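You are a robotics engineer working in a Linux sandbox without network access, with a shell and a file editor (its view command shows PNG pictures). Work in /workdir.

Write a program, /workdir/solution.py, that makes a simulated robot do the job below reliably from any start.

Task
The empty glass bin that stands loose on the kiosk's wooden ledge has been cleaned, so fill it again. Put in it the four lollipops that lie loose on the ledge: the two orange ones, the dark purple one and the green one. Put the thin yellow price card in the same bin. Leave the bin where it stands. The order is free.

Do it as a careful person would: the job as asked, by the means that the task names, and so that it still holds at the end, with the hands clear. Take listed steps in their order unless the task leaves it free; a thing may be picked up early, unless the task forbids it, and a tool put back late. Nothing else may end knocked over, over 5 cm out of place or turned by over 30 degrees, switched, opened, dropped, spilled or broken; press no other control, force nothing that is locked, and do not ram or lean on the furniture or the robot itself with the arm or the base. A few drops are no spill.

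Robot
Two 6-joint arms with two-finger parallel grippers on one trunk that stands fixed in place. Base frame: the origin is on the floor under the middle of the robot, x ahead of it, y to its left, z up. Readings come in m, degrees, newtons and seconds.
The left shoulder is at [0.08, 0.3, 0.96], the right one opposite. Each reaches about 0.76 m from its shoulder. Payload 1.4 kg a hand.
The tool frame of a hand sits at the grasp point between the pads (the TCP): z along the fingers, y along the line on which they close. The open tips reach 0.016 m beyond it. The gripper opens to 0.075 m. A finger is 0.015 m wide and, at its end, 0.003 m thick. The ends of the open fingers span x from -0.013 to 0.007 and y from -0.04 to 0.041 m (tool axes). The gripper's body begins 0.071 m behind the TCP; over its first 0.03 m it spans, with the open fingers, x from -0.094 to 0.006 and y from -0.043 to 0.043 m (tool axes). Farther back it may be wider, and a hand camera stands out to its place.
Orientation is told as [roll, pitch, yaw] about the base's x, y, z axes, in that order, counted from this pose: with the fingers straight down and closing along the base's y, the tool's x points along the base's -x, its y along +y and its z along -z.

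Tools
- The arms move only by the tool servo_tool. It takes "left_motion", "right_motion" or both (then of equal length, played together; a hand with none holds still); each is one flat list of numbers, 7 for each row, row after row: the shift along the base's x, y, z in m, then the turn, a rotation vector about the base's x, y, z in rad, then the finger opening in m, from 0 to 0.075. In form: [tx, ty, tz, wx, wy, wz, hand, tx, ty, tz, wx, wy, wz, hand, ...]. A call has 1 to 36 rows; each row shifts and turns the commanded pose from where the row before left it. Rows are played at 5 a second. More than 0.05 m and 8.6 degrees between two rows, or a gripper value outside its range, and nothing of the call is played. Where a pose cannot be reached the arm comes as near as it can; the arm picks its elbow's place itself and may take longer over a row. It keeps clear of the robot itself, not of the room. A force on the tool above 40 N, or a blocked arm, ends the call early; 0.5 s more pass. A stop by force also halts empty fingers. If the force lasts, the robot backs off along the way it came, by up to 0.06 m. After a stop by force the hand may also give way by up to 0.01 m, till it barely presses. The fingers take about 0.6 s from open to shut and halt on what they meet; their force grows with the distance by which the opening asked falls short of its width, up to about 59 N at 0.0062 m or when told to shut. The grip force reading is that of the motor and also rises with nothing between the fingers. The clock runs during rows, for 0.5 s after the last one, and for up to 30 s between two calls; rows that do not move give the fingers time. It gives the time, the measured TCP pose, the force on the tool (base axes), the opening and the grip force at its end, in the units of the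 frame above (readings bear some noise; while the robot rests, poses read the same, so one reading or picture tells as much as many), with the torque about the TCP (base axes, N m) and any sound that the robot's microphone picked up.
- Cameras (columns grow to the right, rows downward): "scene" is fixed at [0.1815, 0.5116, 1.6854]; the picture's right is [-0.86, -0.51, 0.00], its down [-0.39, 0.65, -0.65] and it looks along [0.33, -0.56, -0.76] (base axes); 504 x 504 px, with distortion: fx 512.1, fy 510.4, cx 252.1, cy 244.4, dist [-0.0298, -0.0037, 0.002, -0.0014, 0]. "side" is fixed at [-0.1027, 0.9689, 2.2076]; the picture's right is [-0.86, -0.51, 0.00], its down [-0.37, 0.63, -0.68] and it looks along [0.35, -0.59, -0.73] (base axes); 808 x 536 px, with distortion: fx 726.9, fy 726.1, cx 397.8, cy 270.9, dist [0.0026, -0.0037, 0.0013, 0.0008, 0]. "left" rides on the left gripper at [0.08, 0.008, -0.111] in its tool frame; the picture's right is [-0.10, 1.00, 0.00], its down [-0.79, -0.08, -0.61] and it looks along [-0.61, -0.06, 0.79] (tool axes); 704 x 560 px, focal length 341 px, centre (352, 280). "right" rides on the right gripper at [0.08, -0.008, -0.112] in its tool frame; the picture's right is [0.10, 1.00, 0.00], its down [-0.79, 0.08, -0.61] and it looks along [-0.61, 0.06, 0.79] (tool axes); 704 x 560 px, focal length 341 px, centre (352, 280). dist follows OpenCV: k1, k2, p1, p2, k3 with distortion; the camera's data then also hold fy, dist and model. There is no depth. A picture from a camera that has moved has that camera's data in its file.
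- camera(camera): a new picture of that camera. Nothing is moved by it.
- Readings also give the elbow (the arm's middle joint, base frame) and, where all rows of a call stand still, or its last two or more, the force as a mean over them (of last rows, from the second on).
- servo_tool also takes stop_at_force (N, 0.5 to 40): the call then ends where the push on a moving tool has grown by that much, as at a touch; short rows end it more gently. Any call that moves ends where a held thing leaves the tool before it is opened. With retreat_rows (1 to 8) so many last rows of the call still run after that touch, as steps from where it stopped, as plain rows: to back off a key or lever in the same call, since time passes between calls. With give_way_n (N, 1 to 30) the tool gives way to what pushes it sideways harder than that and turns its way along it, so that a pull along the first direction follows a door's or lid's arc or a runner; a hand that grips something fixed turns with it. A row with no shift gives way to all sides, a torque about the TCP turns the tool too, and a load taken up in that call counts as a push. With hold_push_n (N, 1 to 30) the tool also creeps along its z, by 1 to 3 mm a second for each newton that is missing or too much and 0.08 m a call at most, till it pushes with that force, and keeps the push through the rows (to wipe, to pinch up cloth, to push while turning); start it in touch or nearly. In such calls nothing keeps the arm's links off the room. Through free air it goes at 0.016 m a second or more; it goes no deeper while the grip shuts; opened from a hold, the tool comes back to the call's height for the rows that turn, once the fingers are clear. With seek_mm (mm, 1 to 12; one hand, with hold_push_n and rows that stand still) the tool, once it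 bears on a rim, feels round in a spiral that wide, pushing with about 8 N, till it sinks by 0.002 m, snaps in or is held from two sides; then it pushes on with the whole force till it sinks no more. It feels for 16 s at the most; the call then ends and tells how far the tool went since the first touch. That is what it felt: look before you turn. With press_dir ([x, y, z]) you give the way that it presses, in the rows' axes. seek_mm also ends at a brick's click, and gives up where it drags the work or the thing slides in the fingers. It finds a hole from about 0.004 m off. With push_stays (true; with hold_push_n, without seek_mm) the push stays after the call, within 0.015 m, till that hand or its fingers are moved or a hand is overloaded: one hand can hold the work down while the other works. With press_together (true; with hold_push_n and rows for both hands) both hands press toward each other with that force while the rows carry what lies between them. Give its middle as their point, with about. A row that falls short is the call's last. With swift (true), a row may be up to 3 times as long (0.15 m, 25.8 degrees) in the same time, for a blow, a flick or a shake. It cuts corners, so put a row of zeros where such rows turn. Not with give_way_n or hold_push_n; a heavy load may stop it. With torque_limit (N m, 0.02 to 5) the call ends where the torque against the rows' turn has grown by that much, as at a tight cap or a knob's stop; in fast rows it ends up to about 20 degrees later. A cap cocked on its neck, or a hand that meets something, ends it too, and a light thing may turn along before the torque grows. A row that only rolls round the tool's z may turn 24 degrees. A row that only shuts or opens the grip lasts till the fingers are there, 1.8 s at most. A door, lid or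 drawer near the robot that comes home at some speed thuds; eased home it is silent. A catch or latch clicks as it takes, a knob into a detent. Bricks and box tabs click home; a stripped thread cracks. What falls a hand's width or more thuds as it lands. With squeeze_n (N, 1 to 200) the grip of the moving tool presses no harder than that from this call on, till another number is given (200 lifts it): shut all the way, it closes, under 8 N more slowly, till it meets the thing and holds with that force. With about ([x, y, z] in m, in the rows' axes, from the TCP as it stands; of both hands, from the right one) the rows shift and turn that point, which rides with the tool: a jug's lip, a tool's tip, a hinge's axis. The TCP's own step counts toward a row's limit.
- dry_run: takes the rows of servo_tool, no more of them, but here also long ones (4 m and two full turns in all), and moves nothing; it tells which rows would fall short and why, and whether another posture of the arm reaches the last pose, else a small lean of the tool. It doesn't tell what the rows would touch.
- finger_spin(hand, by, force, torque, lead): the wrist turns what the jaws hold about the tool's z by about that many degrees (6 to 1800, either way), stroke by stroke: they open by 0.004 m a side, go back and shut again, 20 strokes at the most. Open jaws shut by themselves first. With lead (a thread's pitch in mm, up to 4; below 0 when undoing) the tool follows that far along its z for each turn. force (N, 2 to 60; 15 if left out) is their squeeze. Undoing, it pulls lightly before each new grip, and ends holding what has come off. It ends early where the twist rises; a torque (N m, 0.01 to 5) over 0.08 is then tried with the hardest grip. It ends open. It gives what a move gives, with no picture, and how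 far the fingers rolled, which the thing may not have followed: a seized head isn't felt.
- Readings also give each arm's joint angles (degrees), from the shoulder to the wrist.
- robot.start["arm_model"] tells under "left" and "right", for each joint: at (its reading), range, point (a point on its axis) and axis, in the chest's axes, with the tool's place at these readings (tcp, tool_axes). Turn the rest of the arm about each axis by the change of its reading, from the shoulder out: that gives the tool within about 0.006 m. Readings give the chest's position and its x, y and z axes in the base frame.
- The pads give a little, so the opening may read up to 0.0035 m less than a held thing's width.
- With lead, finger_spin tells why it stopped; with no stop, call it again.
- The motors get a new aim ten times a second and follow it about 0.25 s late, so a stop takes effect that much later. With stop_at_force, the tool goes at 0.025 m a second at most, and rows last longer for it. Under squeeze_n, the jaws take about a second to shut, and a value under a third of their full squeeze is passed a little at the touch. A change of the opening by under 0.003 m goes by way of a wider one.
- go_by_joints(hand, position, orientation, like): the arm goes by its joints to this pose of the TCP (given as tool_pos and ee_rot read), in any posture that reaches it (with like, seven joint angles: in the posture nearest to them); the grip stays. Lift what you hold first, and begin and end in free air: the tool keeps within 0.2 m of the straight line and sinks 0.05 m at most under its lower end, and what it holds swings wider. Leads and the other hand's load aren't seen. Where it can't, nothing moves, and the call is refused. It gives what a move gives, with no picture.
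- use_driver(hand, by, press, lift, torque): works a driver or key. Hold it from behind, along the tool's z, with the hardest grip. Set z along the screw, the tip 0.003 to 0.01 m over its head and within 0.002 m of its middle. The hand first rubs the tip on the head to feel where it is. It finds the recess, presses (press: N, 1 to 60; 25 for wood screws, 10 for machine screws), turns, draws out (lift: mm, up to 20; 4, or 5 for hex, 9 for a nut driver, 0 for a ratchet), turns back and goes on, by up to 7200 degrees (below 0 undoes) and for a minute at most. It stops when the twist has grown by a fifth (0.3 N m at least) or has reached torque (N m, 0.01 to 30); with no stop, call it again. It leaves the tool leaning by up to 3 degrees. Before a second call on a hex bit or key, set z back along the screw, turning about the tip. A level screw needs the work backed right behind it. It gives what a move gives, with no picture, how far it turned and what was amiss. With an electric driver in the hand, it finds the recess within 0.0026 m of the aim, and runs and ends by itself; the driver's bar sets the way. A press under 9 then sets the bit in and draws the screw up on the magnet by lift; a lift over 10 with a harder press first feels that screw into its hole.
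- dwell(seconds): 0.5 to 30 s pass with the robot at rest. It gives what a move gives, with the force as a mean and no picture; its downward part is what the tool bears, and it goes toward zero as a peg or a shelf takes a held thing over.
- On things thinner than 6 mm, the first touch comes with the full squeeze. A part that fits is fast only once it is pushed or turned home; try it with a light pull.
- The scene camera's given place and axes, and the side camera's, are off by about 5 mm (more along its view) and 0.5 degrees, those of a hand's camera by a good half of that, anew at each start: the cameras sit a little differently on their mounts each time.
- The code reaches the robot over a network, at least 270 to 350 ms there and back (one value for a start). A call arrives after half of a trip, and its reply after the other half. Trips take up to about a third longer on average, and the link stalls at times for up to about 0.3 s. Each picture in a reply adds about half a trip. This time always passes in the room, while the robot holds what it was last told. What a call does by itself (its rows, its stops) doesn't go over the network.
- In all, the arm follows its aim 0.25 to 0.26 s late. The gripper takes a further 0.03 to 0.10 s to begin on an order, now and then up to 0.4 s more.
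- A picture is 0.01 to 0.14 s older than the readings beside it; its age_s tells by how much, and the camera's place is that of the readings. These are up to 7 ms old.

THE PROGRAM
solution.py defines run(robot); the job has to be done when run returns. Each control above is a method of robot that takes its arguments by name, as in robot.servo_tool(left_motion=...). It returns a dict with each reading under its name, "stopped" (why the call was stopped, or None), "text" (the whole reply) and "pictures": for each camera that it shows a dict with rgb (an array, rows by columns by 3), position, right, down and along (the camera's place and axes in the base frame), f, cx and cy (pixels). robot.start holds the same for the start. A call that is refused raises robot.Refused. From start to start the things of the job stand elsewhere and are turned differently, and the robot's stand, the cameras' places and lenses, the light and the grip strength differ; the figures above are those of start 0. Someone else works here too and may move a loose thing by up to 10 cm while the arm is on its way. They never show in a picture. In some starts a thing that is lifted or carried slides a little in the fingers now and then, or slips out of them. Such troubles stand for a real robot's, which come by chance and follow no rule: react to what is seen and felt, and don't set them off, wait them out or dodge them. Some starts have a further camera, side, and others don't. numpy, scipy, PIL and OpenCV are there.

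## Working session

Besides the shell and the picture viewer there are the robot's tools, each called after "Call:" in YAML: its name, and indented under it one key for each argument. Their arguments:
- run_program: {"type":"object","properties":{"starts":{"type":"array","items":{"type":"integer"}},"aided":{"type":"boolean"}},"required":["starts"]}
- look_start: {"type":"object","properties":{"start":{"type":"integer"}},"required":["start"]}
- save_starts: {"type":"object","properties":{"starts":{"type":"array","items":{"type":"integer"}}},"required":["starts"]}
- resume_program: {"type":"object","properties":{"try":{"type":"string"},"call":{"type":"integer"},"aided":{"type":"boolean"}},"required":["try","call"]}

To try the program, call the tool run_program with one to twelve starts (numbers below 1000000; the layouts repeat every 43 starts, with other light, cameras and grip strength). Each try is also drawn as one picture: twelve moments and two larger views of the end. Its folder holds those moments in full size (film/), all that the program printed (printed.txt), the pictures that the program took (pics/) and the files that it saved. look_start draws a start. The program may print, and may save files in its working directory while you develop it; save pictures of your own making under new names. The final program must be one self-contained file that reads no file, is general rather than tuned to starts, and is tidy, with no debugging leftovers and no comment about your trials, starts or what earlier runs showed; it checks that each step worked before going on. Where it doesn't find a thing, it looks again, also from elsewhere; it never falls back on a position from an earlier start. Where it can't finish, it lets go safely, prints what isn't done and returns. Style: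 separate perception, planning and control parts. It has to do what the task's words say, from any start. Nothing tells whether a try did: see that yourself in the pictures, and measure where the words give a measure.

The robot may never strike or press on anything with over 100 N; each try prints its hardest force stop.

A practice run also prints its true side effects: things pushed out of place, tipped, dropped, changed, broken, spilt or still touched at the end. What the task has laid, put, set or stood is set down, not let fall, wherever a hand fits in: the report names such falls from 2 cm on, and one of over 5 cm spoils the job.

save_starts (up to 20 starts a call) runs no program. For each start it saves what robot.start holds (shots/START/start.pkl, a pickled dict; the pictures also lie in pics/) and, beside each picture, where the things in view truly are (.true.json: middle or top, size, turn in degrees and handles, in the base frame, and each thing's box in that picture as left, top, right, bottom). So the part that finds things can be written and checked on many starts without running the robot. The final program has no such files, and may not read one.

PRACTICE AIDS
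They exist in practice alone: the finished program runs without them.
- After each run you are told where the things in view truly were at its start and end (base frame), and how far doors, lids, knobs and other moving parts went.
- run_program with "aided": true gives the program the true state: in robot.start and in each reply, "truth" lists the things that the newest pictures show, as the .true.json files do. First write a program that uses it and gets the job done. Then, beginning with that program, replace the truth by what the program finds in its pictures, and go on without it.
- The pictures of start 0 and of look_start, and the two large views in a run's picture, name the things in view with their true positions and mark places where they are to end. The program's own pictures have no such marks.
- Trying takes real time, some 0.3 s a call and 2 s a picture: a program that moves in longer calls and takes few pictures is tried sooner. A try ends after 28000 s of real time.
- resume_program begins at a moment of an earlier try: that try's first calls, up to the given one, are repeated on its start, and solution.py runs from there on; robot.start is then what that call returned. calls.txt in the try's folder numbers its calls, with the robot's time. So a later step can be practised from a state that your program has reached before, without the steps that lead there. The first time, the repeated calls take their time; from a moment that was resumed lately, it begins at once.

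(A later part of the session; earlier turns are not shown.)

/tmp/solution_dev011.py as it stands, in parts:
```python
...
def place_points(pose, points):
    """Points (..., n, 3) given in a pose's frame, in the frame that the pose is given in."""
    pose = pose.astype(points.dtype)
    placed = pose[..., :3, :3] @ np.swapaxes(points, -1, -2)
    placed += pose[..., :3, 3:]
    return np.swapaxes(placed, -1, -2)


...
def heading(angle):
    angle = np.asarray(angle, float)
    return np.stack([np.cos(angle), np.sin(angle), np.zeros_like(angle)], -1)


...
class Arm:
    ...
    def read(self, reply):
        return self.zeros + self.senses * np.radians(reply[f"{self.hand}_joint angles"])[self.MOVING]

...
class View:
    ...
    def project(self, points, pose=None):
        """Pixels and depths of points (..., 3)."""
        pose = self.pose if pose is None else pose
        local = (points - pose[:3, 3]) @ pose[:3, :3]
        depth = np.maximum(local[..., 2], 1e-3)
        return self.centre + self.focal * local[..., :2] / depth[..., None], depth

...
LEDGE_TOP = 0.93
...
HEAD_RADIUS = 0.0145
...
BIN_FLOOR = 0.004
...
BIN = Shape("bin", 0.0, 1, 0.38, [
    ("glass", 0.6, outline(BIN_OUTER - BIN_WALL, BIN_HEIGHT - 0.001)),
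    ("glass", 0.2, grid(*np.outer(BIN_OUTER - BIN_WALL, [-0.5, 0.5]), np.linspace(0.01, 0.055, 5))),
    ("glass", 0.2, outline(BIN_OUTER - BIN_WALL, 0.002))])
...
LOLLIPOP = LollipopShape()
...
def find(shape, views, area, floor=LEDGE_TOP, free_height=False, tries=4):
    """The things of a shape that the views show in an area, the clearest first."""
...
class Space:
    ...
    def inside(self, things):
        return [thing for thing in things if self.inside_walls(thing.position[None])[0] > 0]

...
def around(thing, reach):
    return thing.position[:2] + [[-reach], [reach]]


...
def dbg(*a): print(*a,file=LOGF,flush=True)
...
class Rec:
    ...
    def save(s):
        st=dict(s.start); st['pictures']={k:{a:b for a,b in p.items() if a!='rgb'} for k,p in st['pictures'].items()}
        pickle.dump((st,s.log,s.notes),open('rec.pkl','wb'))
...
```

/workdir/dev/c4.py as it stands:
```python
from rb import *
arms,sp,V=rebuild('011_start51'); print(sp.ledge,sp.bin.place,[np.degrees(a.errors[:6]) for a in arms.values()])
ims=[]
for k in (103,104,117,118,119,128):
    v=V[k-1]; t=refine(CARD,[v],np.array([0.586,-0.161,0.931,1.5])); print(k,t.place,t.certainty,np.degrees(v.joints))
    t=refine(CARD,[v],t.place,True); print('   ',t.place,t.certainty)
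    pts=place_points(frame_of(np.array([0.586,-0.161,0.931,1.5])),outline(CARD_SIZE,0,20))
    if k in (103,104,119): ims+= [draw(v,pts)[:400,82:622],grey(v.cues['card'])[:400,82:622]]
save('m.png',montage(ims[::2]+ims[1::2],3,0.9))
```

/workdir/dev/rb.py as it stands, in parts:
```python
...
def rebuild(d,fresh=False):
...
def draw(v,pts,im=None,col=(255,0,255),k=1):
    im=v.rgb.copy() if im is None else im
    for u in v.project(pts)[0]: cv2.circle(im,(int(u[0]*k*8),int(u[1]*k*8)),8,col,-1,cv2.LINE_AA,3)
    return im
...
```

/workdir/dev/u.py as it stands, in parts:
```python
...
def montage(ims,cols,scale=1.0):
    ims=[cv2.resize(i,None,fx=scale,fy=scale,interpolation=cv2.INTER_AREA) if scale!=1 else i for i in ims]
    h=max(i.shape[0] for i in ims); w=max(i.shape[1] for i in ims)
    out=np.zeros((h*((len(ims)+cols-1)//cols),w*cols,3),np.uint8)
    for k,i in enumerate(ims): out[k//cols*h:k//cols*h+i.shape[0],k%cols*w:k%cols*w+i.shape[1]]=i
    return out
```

View /workdir/v/m.png

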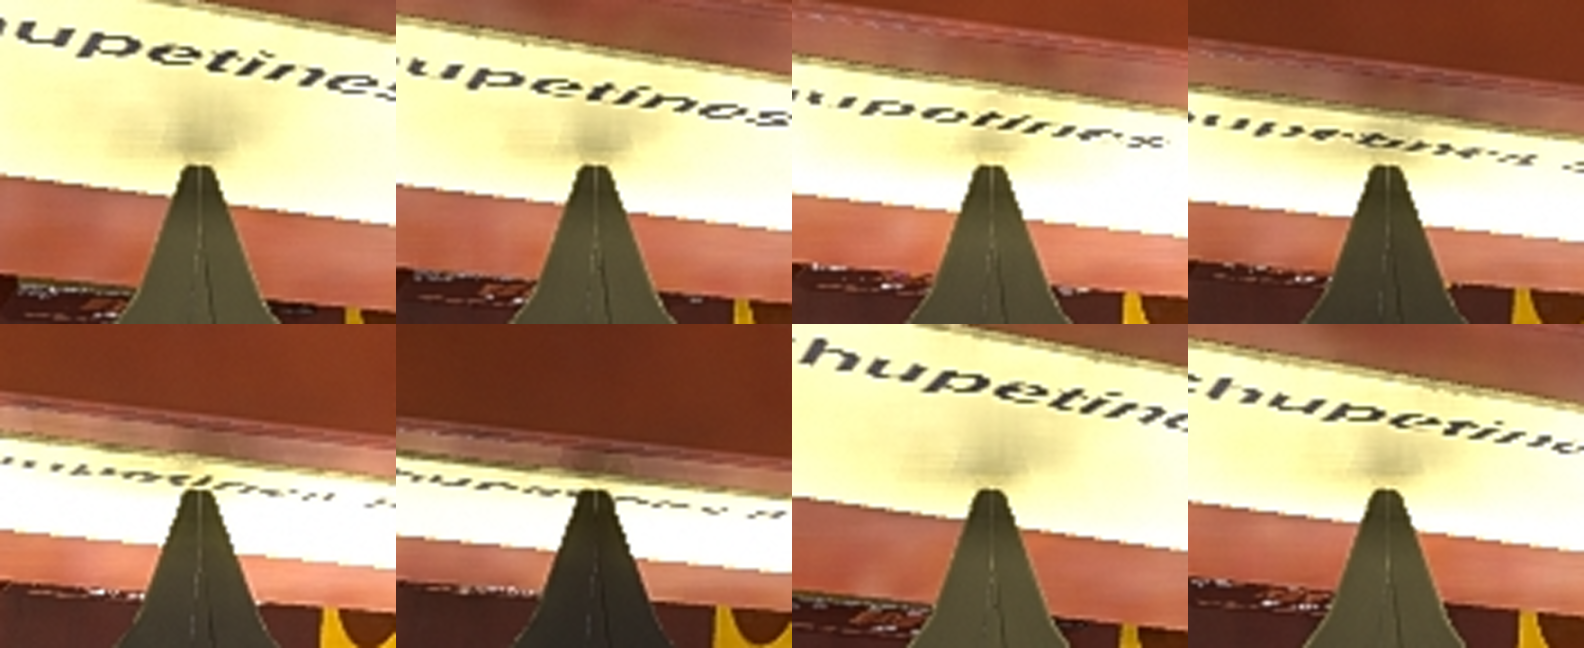

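```bash
cd /workdir/dev; sed -i 's/^src()$/src(); globals().update({k:v for k,v in vars(sys.modules["__main__"]).items() if not k.startswith("__")})/' rb.py; OMP_NUM_THREADS=1 python c4.py
```

```text
Ledge(front=np.float64(0.5411250000000001), right_end=np.float64(-0.24800000000000014)) [0.625 0.003 0.93  2.811] [array([ 0.402,  0.768, -0.061,  4.17 ,  1.095,  3.432]), array([ 0.163,  0.098, -0.561, -0.056, -1.106,  4.161])]
103 [ 0.587 -0.164  0.931  1.494] 0.8904427250477065 [ 9.812 34.456 33.386 77.616  6.871 99.423]
    [ 0.587 -0.164  0.932  1.494] 0.9009778355528149
104 [ 0.582 -0.159  0.931  1.506] 0.910242415177676 [  20.712   31.732   38.661   74.865   -2.879 -103.057]
    [ 0.582 -0.159  0.931  1.506] 0.9127632145333087
117 [ 0.587 -0.162  0.931  1.5  ] 0.8985255565160625 [ 10.726  33.203  36.099  75.776   7.877 101.832]
    [ 0.586 -0.162  0.932  1.5  ] 0.9042334493371078
118 [ 0.582 -0.159  0.931  1.506] 0.9061004546823928 [  20.444   32.057   37.167   76.866   -3.005 -103.437]
    [ 0.582 -0.158  0.93   1.506] 0.9113873411622073
119 [ 0.592 -0.156  0.931  1.506] 0.4804885960494224 [15.657 35.675 60.976 24.523  5.291  0.762]
    [ 0.588 -0.155  0.932  1.506] 0.5772185702788135
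128 [ 0.596 -0.157  0.931  1.494] 0.46387330470038013 [14.685 35.687 61.36  23.419  3.343 -1.548]
    [ 0.593 -0.157  0.932  1.5  ] 0.5482424757133284
```

View /workdir/v/m.png

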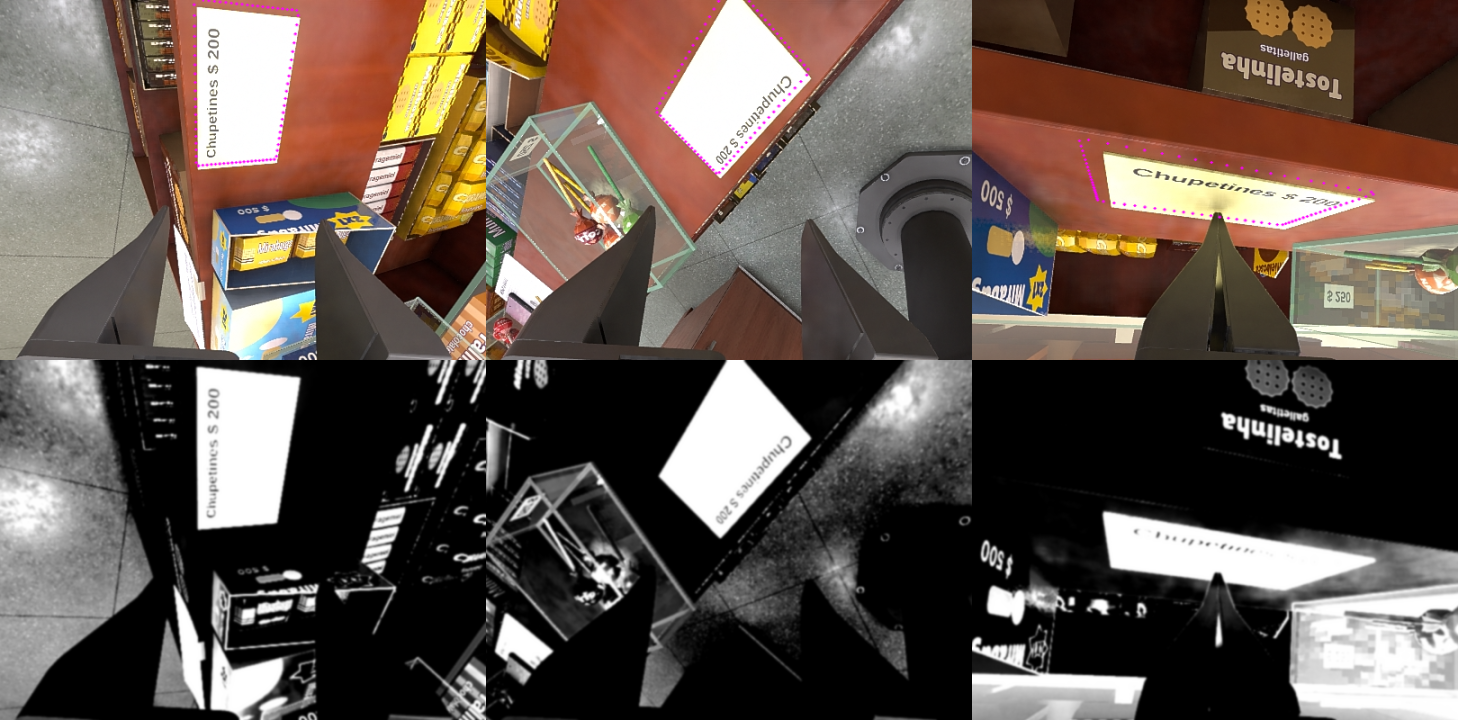

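```bash
cd /workdir/dev; for s in 44 45 47 71; do echo == $s; grep -E "PUT|entered|release|PRINT|CARD|card-in 2 \[|STOP" ../runs/011_start$s/dbg.txt | cut -c1-135 | grep -v "^.*lows \[[-0-9, ]\{0,9\}\]$" | tail -13; done; cat > c5.py <<'E'
from rb import *
ims=[]
for s in (44,45,47,71):
    d=f'011_start{s}'; arms,sp,V=rebuild(d)
    k=int(re.findall(r'p(\d+)\] release',open(f'/workdir/runs/{d}/dbg.txt').read())[-1])
    for v in V[k:k+2]:
        u=v.project(sp.bin.position+[0,0,0.03])[0].astype(int); x0=np.clip(u[0]-170,0,704-340); y0=np.clip(u[1]-170,0,560-340)
        ims.append(v.rgb[y0:y0+340,x0:x0+340])
save('m.png',montage(ims,4,1.1))
E
OMP_NUM_THREADS=1 python c5.py
```

```text
== 44
[c130 p44] entered [ 0.3  0.2 -1.6] [-0.1 -0.3  0.1] F [4.1, 0.7, 0.6] lows [-2, -2, -2]
[c131 p44] release right 0.0368
[c147 p48] entered [0.3 0.3 0.7] [-0.  -0.1 -0. ] F [-8.4, 1.3, -1.1] lows [0, 2, 6, 3, 1]
[c153 p50] PUT 3/41/0 6.8 [0.551 0.011 0.953]
[c160 p50] entered [ 6.3 -3.1 14.4] [-1.3 -2.7  0.5] F [-5.7, 3.3, 6.5] lows [-1, 9, 18, 17, 16, 14]
[c161 p50] release left 0.0361
[c162 p50] PRINT Setback: the hand fell short of where it was sent.
[c240 p83] CARD right [ 0.518 -0.186  0.931  1.571] -25/90/-90 4.5 o0.030 23/28/-120 2.9 [0.536 0.01  1.018]
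[c251 p86] PUT 26/28/-117 2.9 [0.561 0.012 0.979]
[c258 p86] entered [1.1 0.9 5.5] [ 0.6 -0.9  0.1] F [1.7, 1.8, 2.2] lows [2, 1, 6, 6, 6, 5]
[c259 p86] release right 0.0222
[c264 p88] find card-in 2 [0.553 0.001 0.958 2.967] 1.00; next 0.00
[c291 p100] PRINT Not seen in the bin: 1 of the lollipops.
== 45
[c126 p44] PUT 25/33/21 2.4 [0.465 0.028 0.951]
[c133 p44] entered [0.3 0.6 2.3] [ 0.4 -0.2  0.1] F [-7.4, -6.4, -3.6] lows [12, 1, 3, 2, 2, 2]
[c134 p44] release right 0.0366
[c150 p48] entered [-0.8  0.4 -1.7] [-0.   0.1  0.2] F [8.8, -2.2, 3.2] lows [1, 2, 1, -2, -2]
[c156 p50] PUT -14/25/-12 5.4 [0.458 0.01  0.955]
[c162 p50] entered [ 1.3 -1.6  1.4] [-0.3 -0.5 -0.1] F [3.0, -2.6, 4.4] lows [-3, 4, 2, 2, 1]
[c163 p50] release left 0.0357
[c196 p62] CARD right [ 0.45  -0.161  0.931  1.421] -24/90/-90 8.6 o0.030 28/22/-120 2.9 [ 0.47  -0.     1.013]
[c206 p65] PUT 27/21/-120 2.9 [0.483 0.006 0.974]
[c213 p65] entered [3.6 2.2 7.4] [ 1.  -1.5 -0.1] F [0.3, 0.5, 5.3] lows [-2, 7, 10, 8, 8, 7]
[c214 p65] release right 0.0221
[c216 p65] PRINT Setback: the hand fell short of where it was sent.
[c295 p101] PRINT Not seen in the bin: the price card.
== 47
[c110 p38] release right 0.0363
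[c128 p44] PUT 69/44/-8 3.4 [ 0.546 -0.023  0.954]
[c132 p44] release right 0.0362
[c151 p50] PUT -60/49/-4 4.2 [ 0.56  -0.057  0.962]
[c157 p50] entered [ 2.6 -1.3 -2.5] [ 0.5 -0.5 -0.2] F [3.4, -0.7, 6.1] lows [15, 23, 12, 6, -2]
[c158 p50] release left 0.0353
[c159 p50] PRINT Setback: the hand fell short of where it was sent.
[c240 p85] CARD right [ 0.454 -0.193  0.931  1.552] -23/90/-90 5.3 o0.030 -2/56/-60 3.0 [ 0.493 -0.028  1.015]
[c251 p88] PUT -2/56/-60 2.8 [ 0.526 -0.045  0.979]
[c257 p88] entered [-0.3  1.6  2.7] [ 0.6  0.  -0.1] F [0.1, 0.3, -1.1] lows [4, 7, -2, -2, 3]
[c258 p88] release right 0.0222
[c263 p90] find card-in 2 [ 0.52  -0.048  0.955  1.745] 1.00; next 0.00
[c290 p102] PRINT Not seen in the bin: 1 of the lollipops.
== 71
[c106 p38] release right 0.036
[c124 p44] PUT 8/54/18 12.0 [ 0.655 -0.037  0.978]
[c130 p44] entered [ 0.7 -0.7 -0.7] [-0.2  0.2 -0.2] F [-11.8, -5.8, -3.6] lows [-4, -2, 1, 2, -1]
[c131 p44] release right 0.0388
[c136 p46] PRINT Setback: a lollipop that was laid in the bin isn't seen there.
[c150 p50] PUT -33/60/-17 10.8 [ 0.619 -0.08   0.974]
[c156 p50] entered [ 1.   1.1 -3.3] [-0.   0.4  0. ] F [3.3, -3.8, -0.2] lows [6, 7, -4, -4, -3]
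[c157 p50] release left 0.0364
[c238 p85] CARD right [ 0.565 -0.218  0.931  1.446] 41/90/90 4.8 o0.030 37/51/66 3.4 [ 0.643 -0.082  1.017]
[c249 p88] PUT 37/51/67 3.3 [ 0.675 -0.056  0.98 ]
[c253 p88] release right 0.0221
[c258 p90] find card-in 2 [ 0.69  -0.063  0.952  1.315] 0.95; next 0.29
[c285 p102] PRINT Not seen in the bin: 1 of the lollipops.
```

View /workdir/v/m.png

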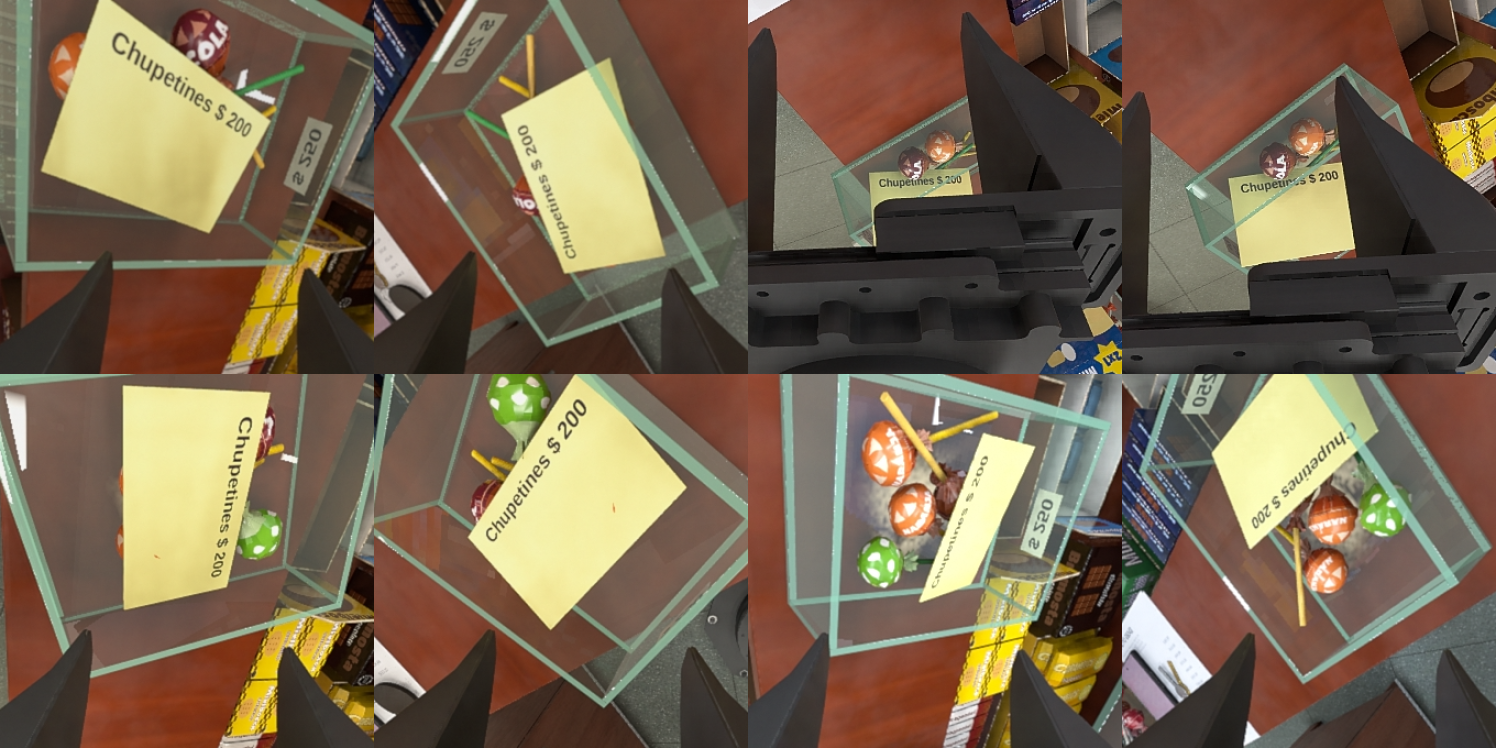

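```bash
cd /workdir/dev; for s in 44 47; do grep -E "p(4[4-9]|50)\]" ../runs/011_start$s/dbg.txt | grep -v "card-in" | cut -c1-190; done; cat > c5.py <<'E'
from rb import *
ims=[]
for s,ks in ((44,(44,48)),(47,(44,48)),(71,(44,48))):
    d=f'011_start{s}'; arms,sp,V=rebuild(d)
    for k in ks:
      vs=V[k:k+2]; sp.bin=find(BIN,vs,sp.ledge.area)[0]
      F=sp.inside(find(LOLLIPOP,vs,around(sp.bin,0.08),LEDGE_TOP+BIN_FLOOR,tries=12)); print(s,k,[(t.place,round(t.certainty,2)) for t in F])
      for v in vs:
        im=v.rgb.copy()
        for t in F: draw(v,place_points(t.frame,np.vstack([LOLLIPOP.STICK,HEAD_RADIUS*heading(np.arange(16)*np.pi/8)])),im)
        u=v.project(sp.bin.position+[0,0,0.03])[0].astype(int); x0=np.clip(u[0]-150,0,704-300); y0=np.clip(u[1]-150,0,560-300)
        ims.append(im[y0:y0+300,x0:x0+300])
save('m.png',montage(ims,4,1.2))
E
OMP_NUM_THREADS=1 python c5.py
```

```text
[c126 p44] find bin 2 [0.569 0.012 0.93  0.013] 0.62; [0.64  0.17  0.93  0.062] 0.39; next 0.00
[c126 p44] PUT 73/53/-19 4.0 [0.566 0.041 0.958]
[c130 p44] entered [ 0.3  0.2 -1.6] [-0.1 -0.3  0.1] F [4.1, 0.7, 0.6] lows [-2, -2, -2]
[c131 p44] release right 0.0368
[c136 p46] find bin 2 [0.569 0.011 0.93  0.013] 0.65; next 0.00
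[c136 p46] find lollipop 2 [ 0.555 -0.006  0.949  0.517] 0.82; [0.572 0.044 0.949 5.579] 0.80; [0.532 0.01  0.949 0.318] 0.71; next 0.00
[c136 p46] PLAN left [0.67  0.178 0.945 4.875] -42/48/12 3.8 o0.040 11/47/12 9.4 [0.542 0.025 0.976]
[c136 p46] PLAN right [0.67  0.178 0.945 4.875] 47/75/-22 219.5 o0.041 -7/57/16 9.9 [0.594 0.007 0.975]
[c141 p48] find lollipop 2 [0.671 0.177 0.945 4.881] 0.81; next 0.20
[c141 p48] PLAN left [0.671 0.177 0.945 4.881] -43/48/11 3.8 o0.039 16/50/15 9.0 [0.543 0.027 0.975]
[c147 p48] entered [0.3 0.3 0.7] [-0.  -0.1 -0. ] F [-8.4, 1.3, -1.1] lows [0, 2, 6, 3, 1]
[c148 p48] grip left 0.028 29.5
[c153 p50] find bin 2 [0.569 0.01  0.93  0.   ] 0.67; next 0.00
[c153 p50] PUT 3/41/0 6.8 [0.551 0.011 0.953]
[c160 p50] entered [ 6.3 -3.1 14.4] [-1.3 -2.7  0.5] F [-5.7, 3.3, 6.5] lows [-1, 9, 18, 17, 16, 14]
[c161 p50] release left 0.0361
[c162 p50] PRINT Setback: the hand fell short of where it was sent.
[c128 p44] find bin 2 [ 0.525 -0.045  0.93   0.318] 0.75; next 0.36
[c128 p44] PUT 69/44/-8 3.4 [ 0.546 -0.023  0.954]
[c131 p44] entered [ 0.7 -0.9  0.9] [ 0.1 -0.  -0.1] F [3.3, 0.5, 1.9] lows [-5, 1]
[c132 p44] release right 0.0362
[c137 p46] find bin 2 [ 0.525 -0.045  0.93   0.312] 0.64; [0.583 0.098 0.93  0.374] 0.39; next 0.00
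[c137 p46] find lollipop 2 [ 0.503 -0.04   0.949  0.038] 0.86; [ 0.518 -0.075  0.949  0.792] 0.77; [ 0.547 -0.021  0.949  5.822] 0.53; next 0.00
[c137 p46] PLAN left [0.619 0.171 0.945 4.619] 28/49/-17 5.8 o0.038 -37/47/-4 6.0 [ 0.558 -0.048  0.973]
[c137 p46] PLAN right [0.619 0.171 0.945 4.619] 34/71/-19 51.8 o0.038 12/44/15 6.8 [ 0.556 -0.037  0.961]
[c142 p48] find lollipop 2 [0.62  0.169 0.945 4.619] 0.82; next 0.18
[c142 p48] PLAN left [0.62  0.169 0.945 4.619] 17/49/-13 5.7 o0.047 -56/49/-3 5.0 [ 0.561 -0.051  0.969]
[c145 p48] entered [ 0.3 -0.2  0.8] [-0.3  0.  -0.1] F [4.0, -2.3, 1.9] lows [-2, 1]
[c146 p48] grip left 0.0314 27.9
[c151 p50] find bin 2 [ 0.527 -0.046  0.93   0.312] 0.62; next 0.35
[c151 p50] PUT -60/49/-4 4.2 [ 0.56  -0.057  0.962]
[c157 p50] entered [ 2.6 -1.3 -2.5] [ 0.5 -0.5 -0.2] F [3.4, -0.7, 6.1] lows [15, 23, 12, 6, -2]
[c158 p50] release left 0.0353
[c159 p50] PRINT Setback: the hand fell short of where it was sent.
44 44 [(array([ 0.554, -0.006,  0.949,  0.499]), 0.85), (array([0.571, 0.042, 0.949, 5.592]), 0.81), (array([0.53 , 0.009, 0.949, 0.305]), 0.67)]
44 48 [(array([ 0.553, -0.007,  0.949,  0.499]), 0.74), (array([0.571, 0.042, 0.949, 5.566]), 0.59), (array([0.529, 0.009, 0.949, 0.312]), 0.58)]
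47 44 [(array([ 0.503, -0.04 ,  0.949,  0.031]), 0.86), (array([ 0.518, -0.076,  0.949,  0.792]), 0.75), (array([ 0.547, -0.021,  0.949,  5.815]), 0.5)]
47 48 [(array([ 0.548, -0.02 ,  0.949,  4.058]), 0.82), (array([ 0.503, -0.04 ,  0.949,  0.012]), 0.77), (array([ 0.518, -0.076,  0.949,  0.798]), 0.66)]
71 44 [(array([ 0.644, -0.058,  0.949,  5.828]), 0.86), (array([ 0.626, -0.029,  0.949,  0.318]), 0.8)]
71 48 [(array([ 0.643, -0.057,  0.949,  5.822]), 0.76), (array([ 0.625, -0.029,  0.949,  0.324]), 0.58)]
```

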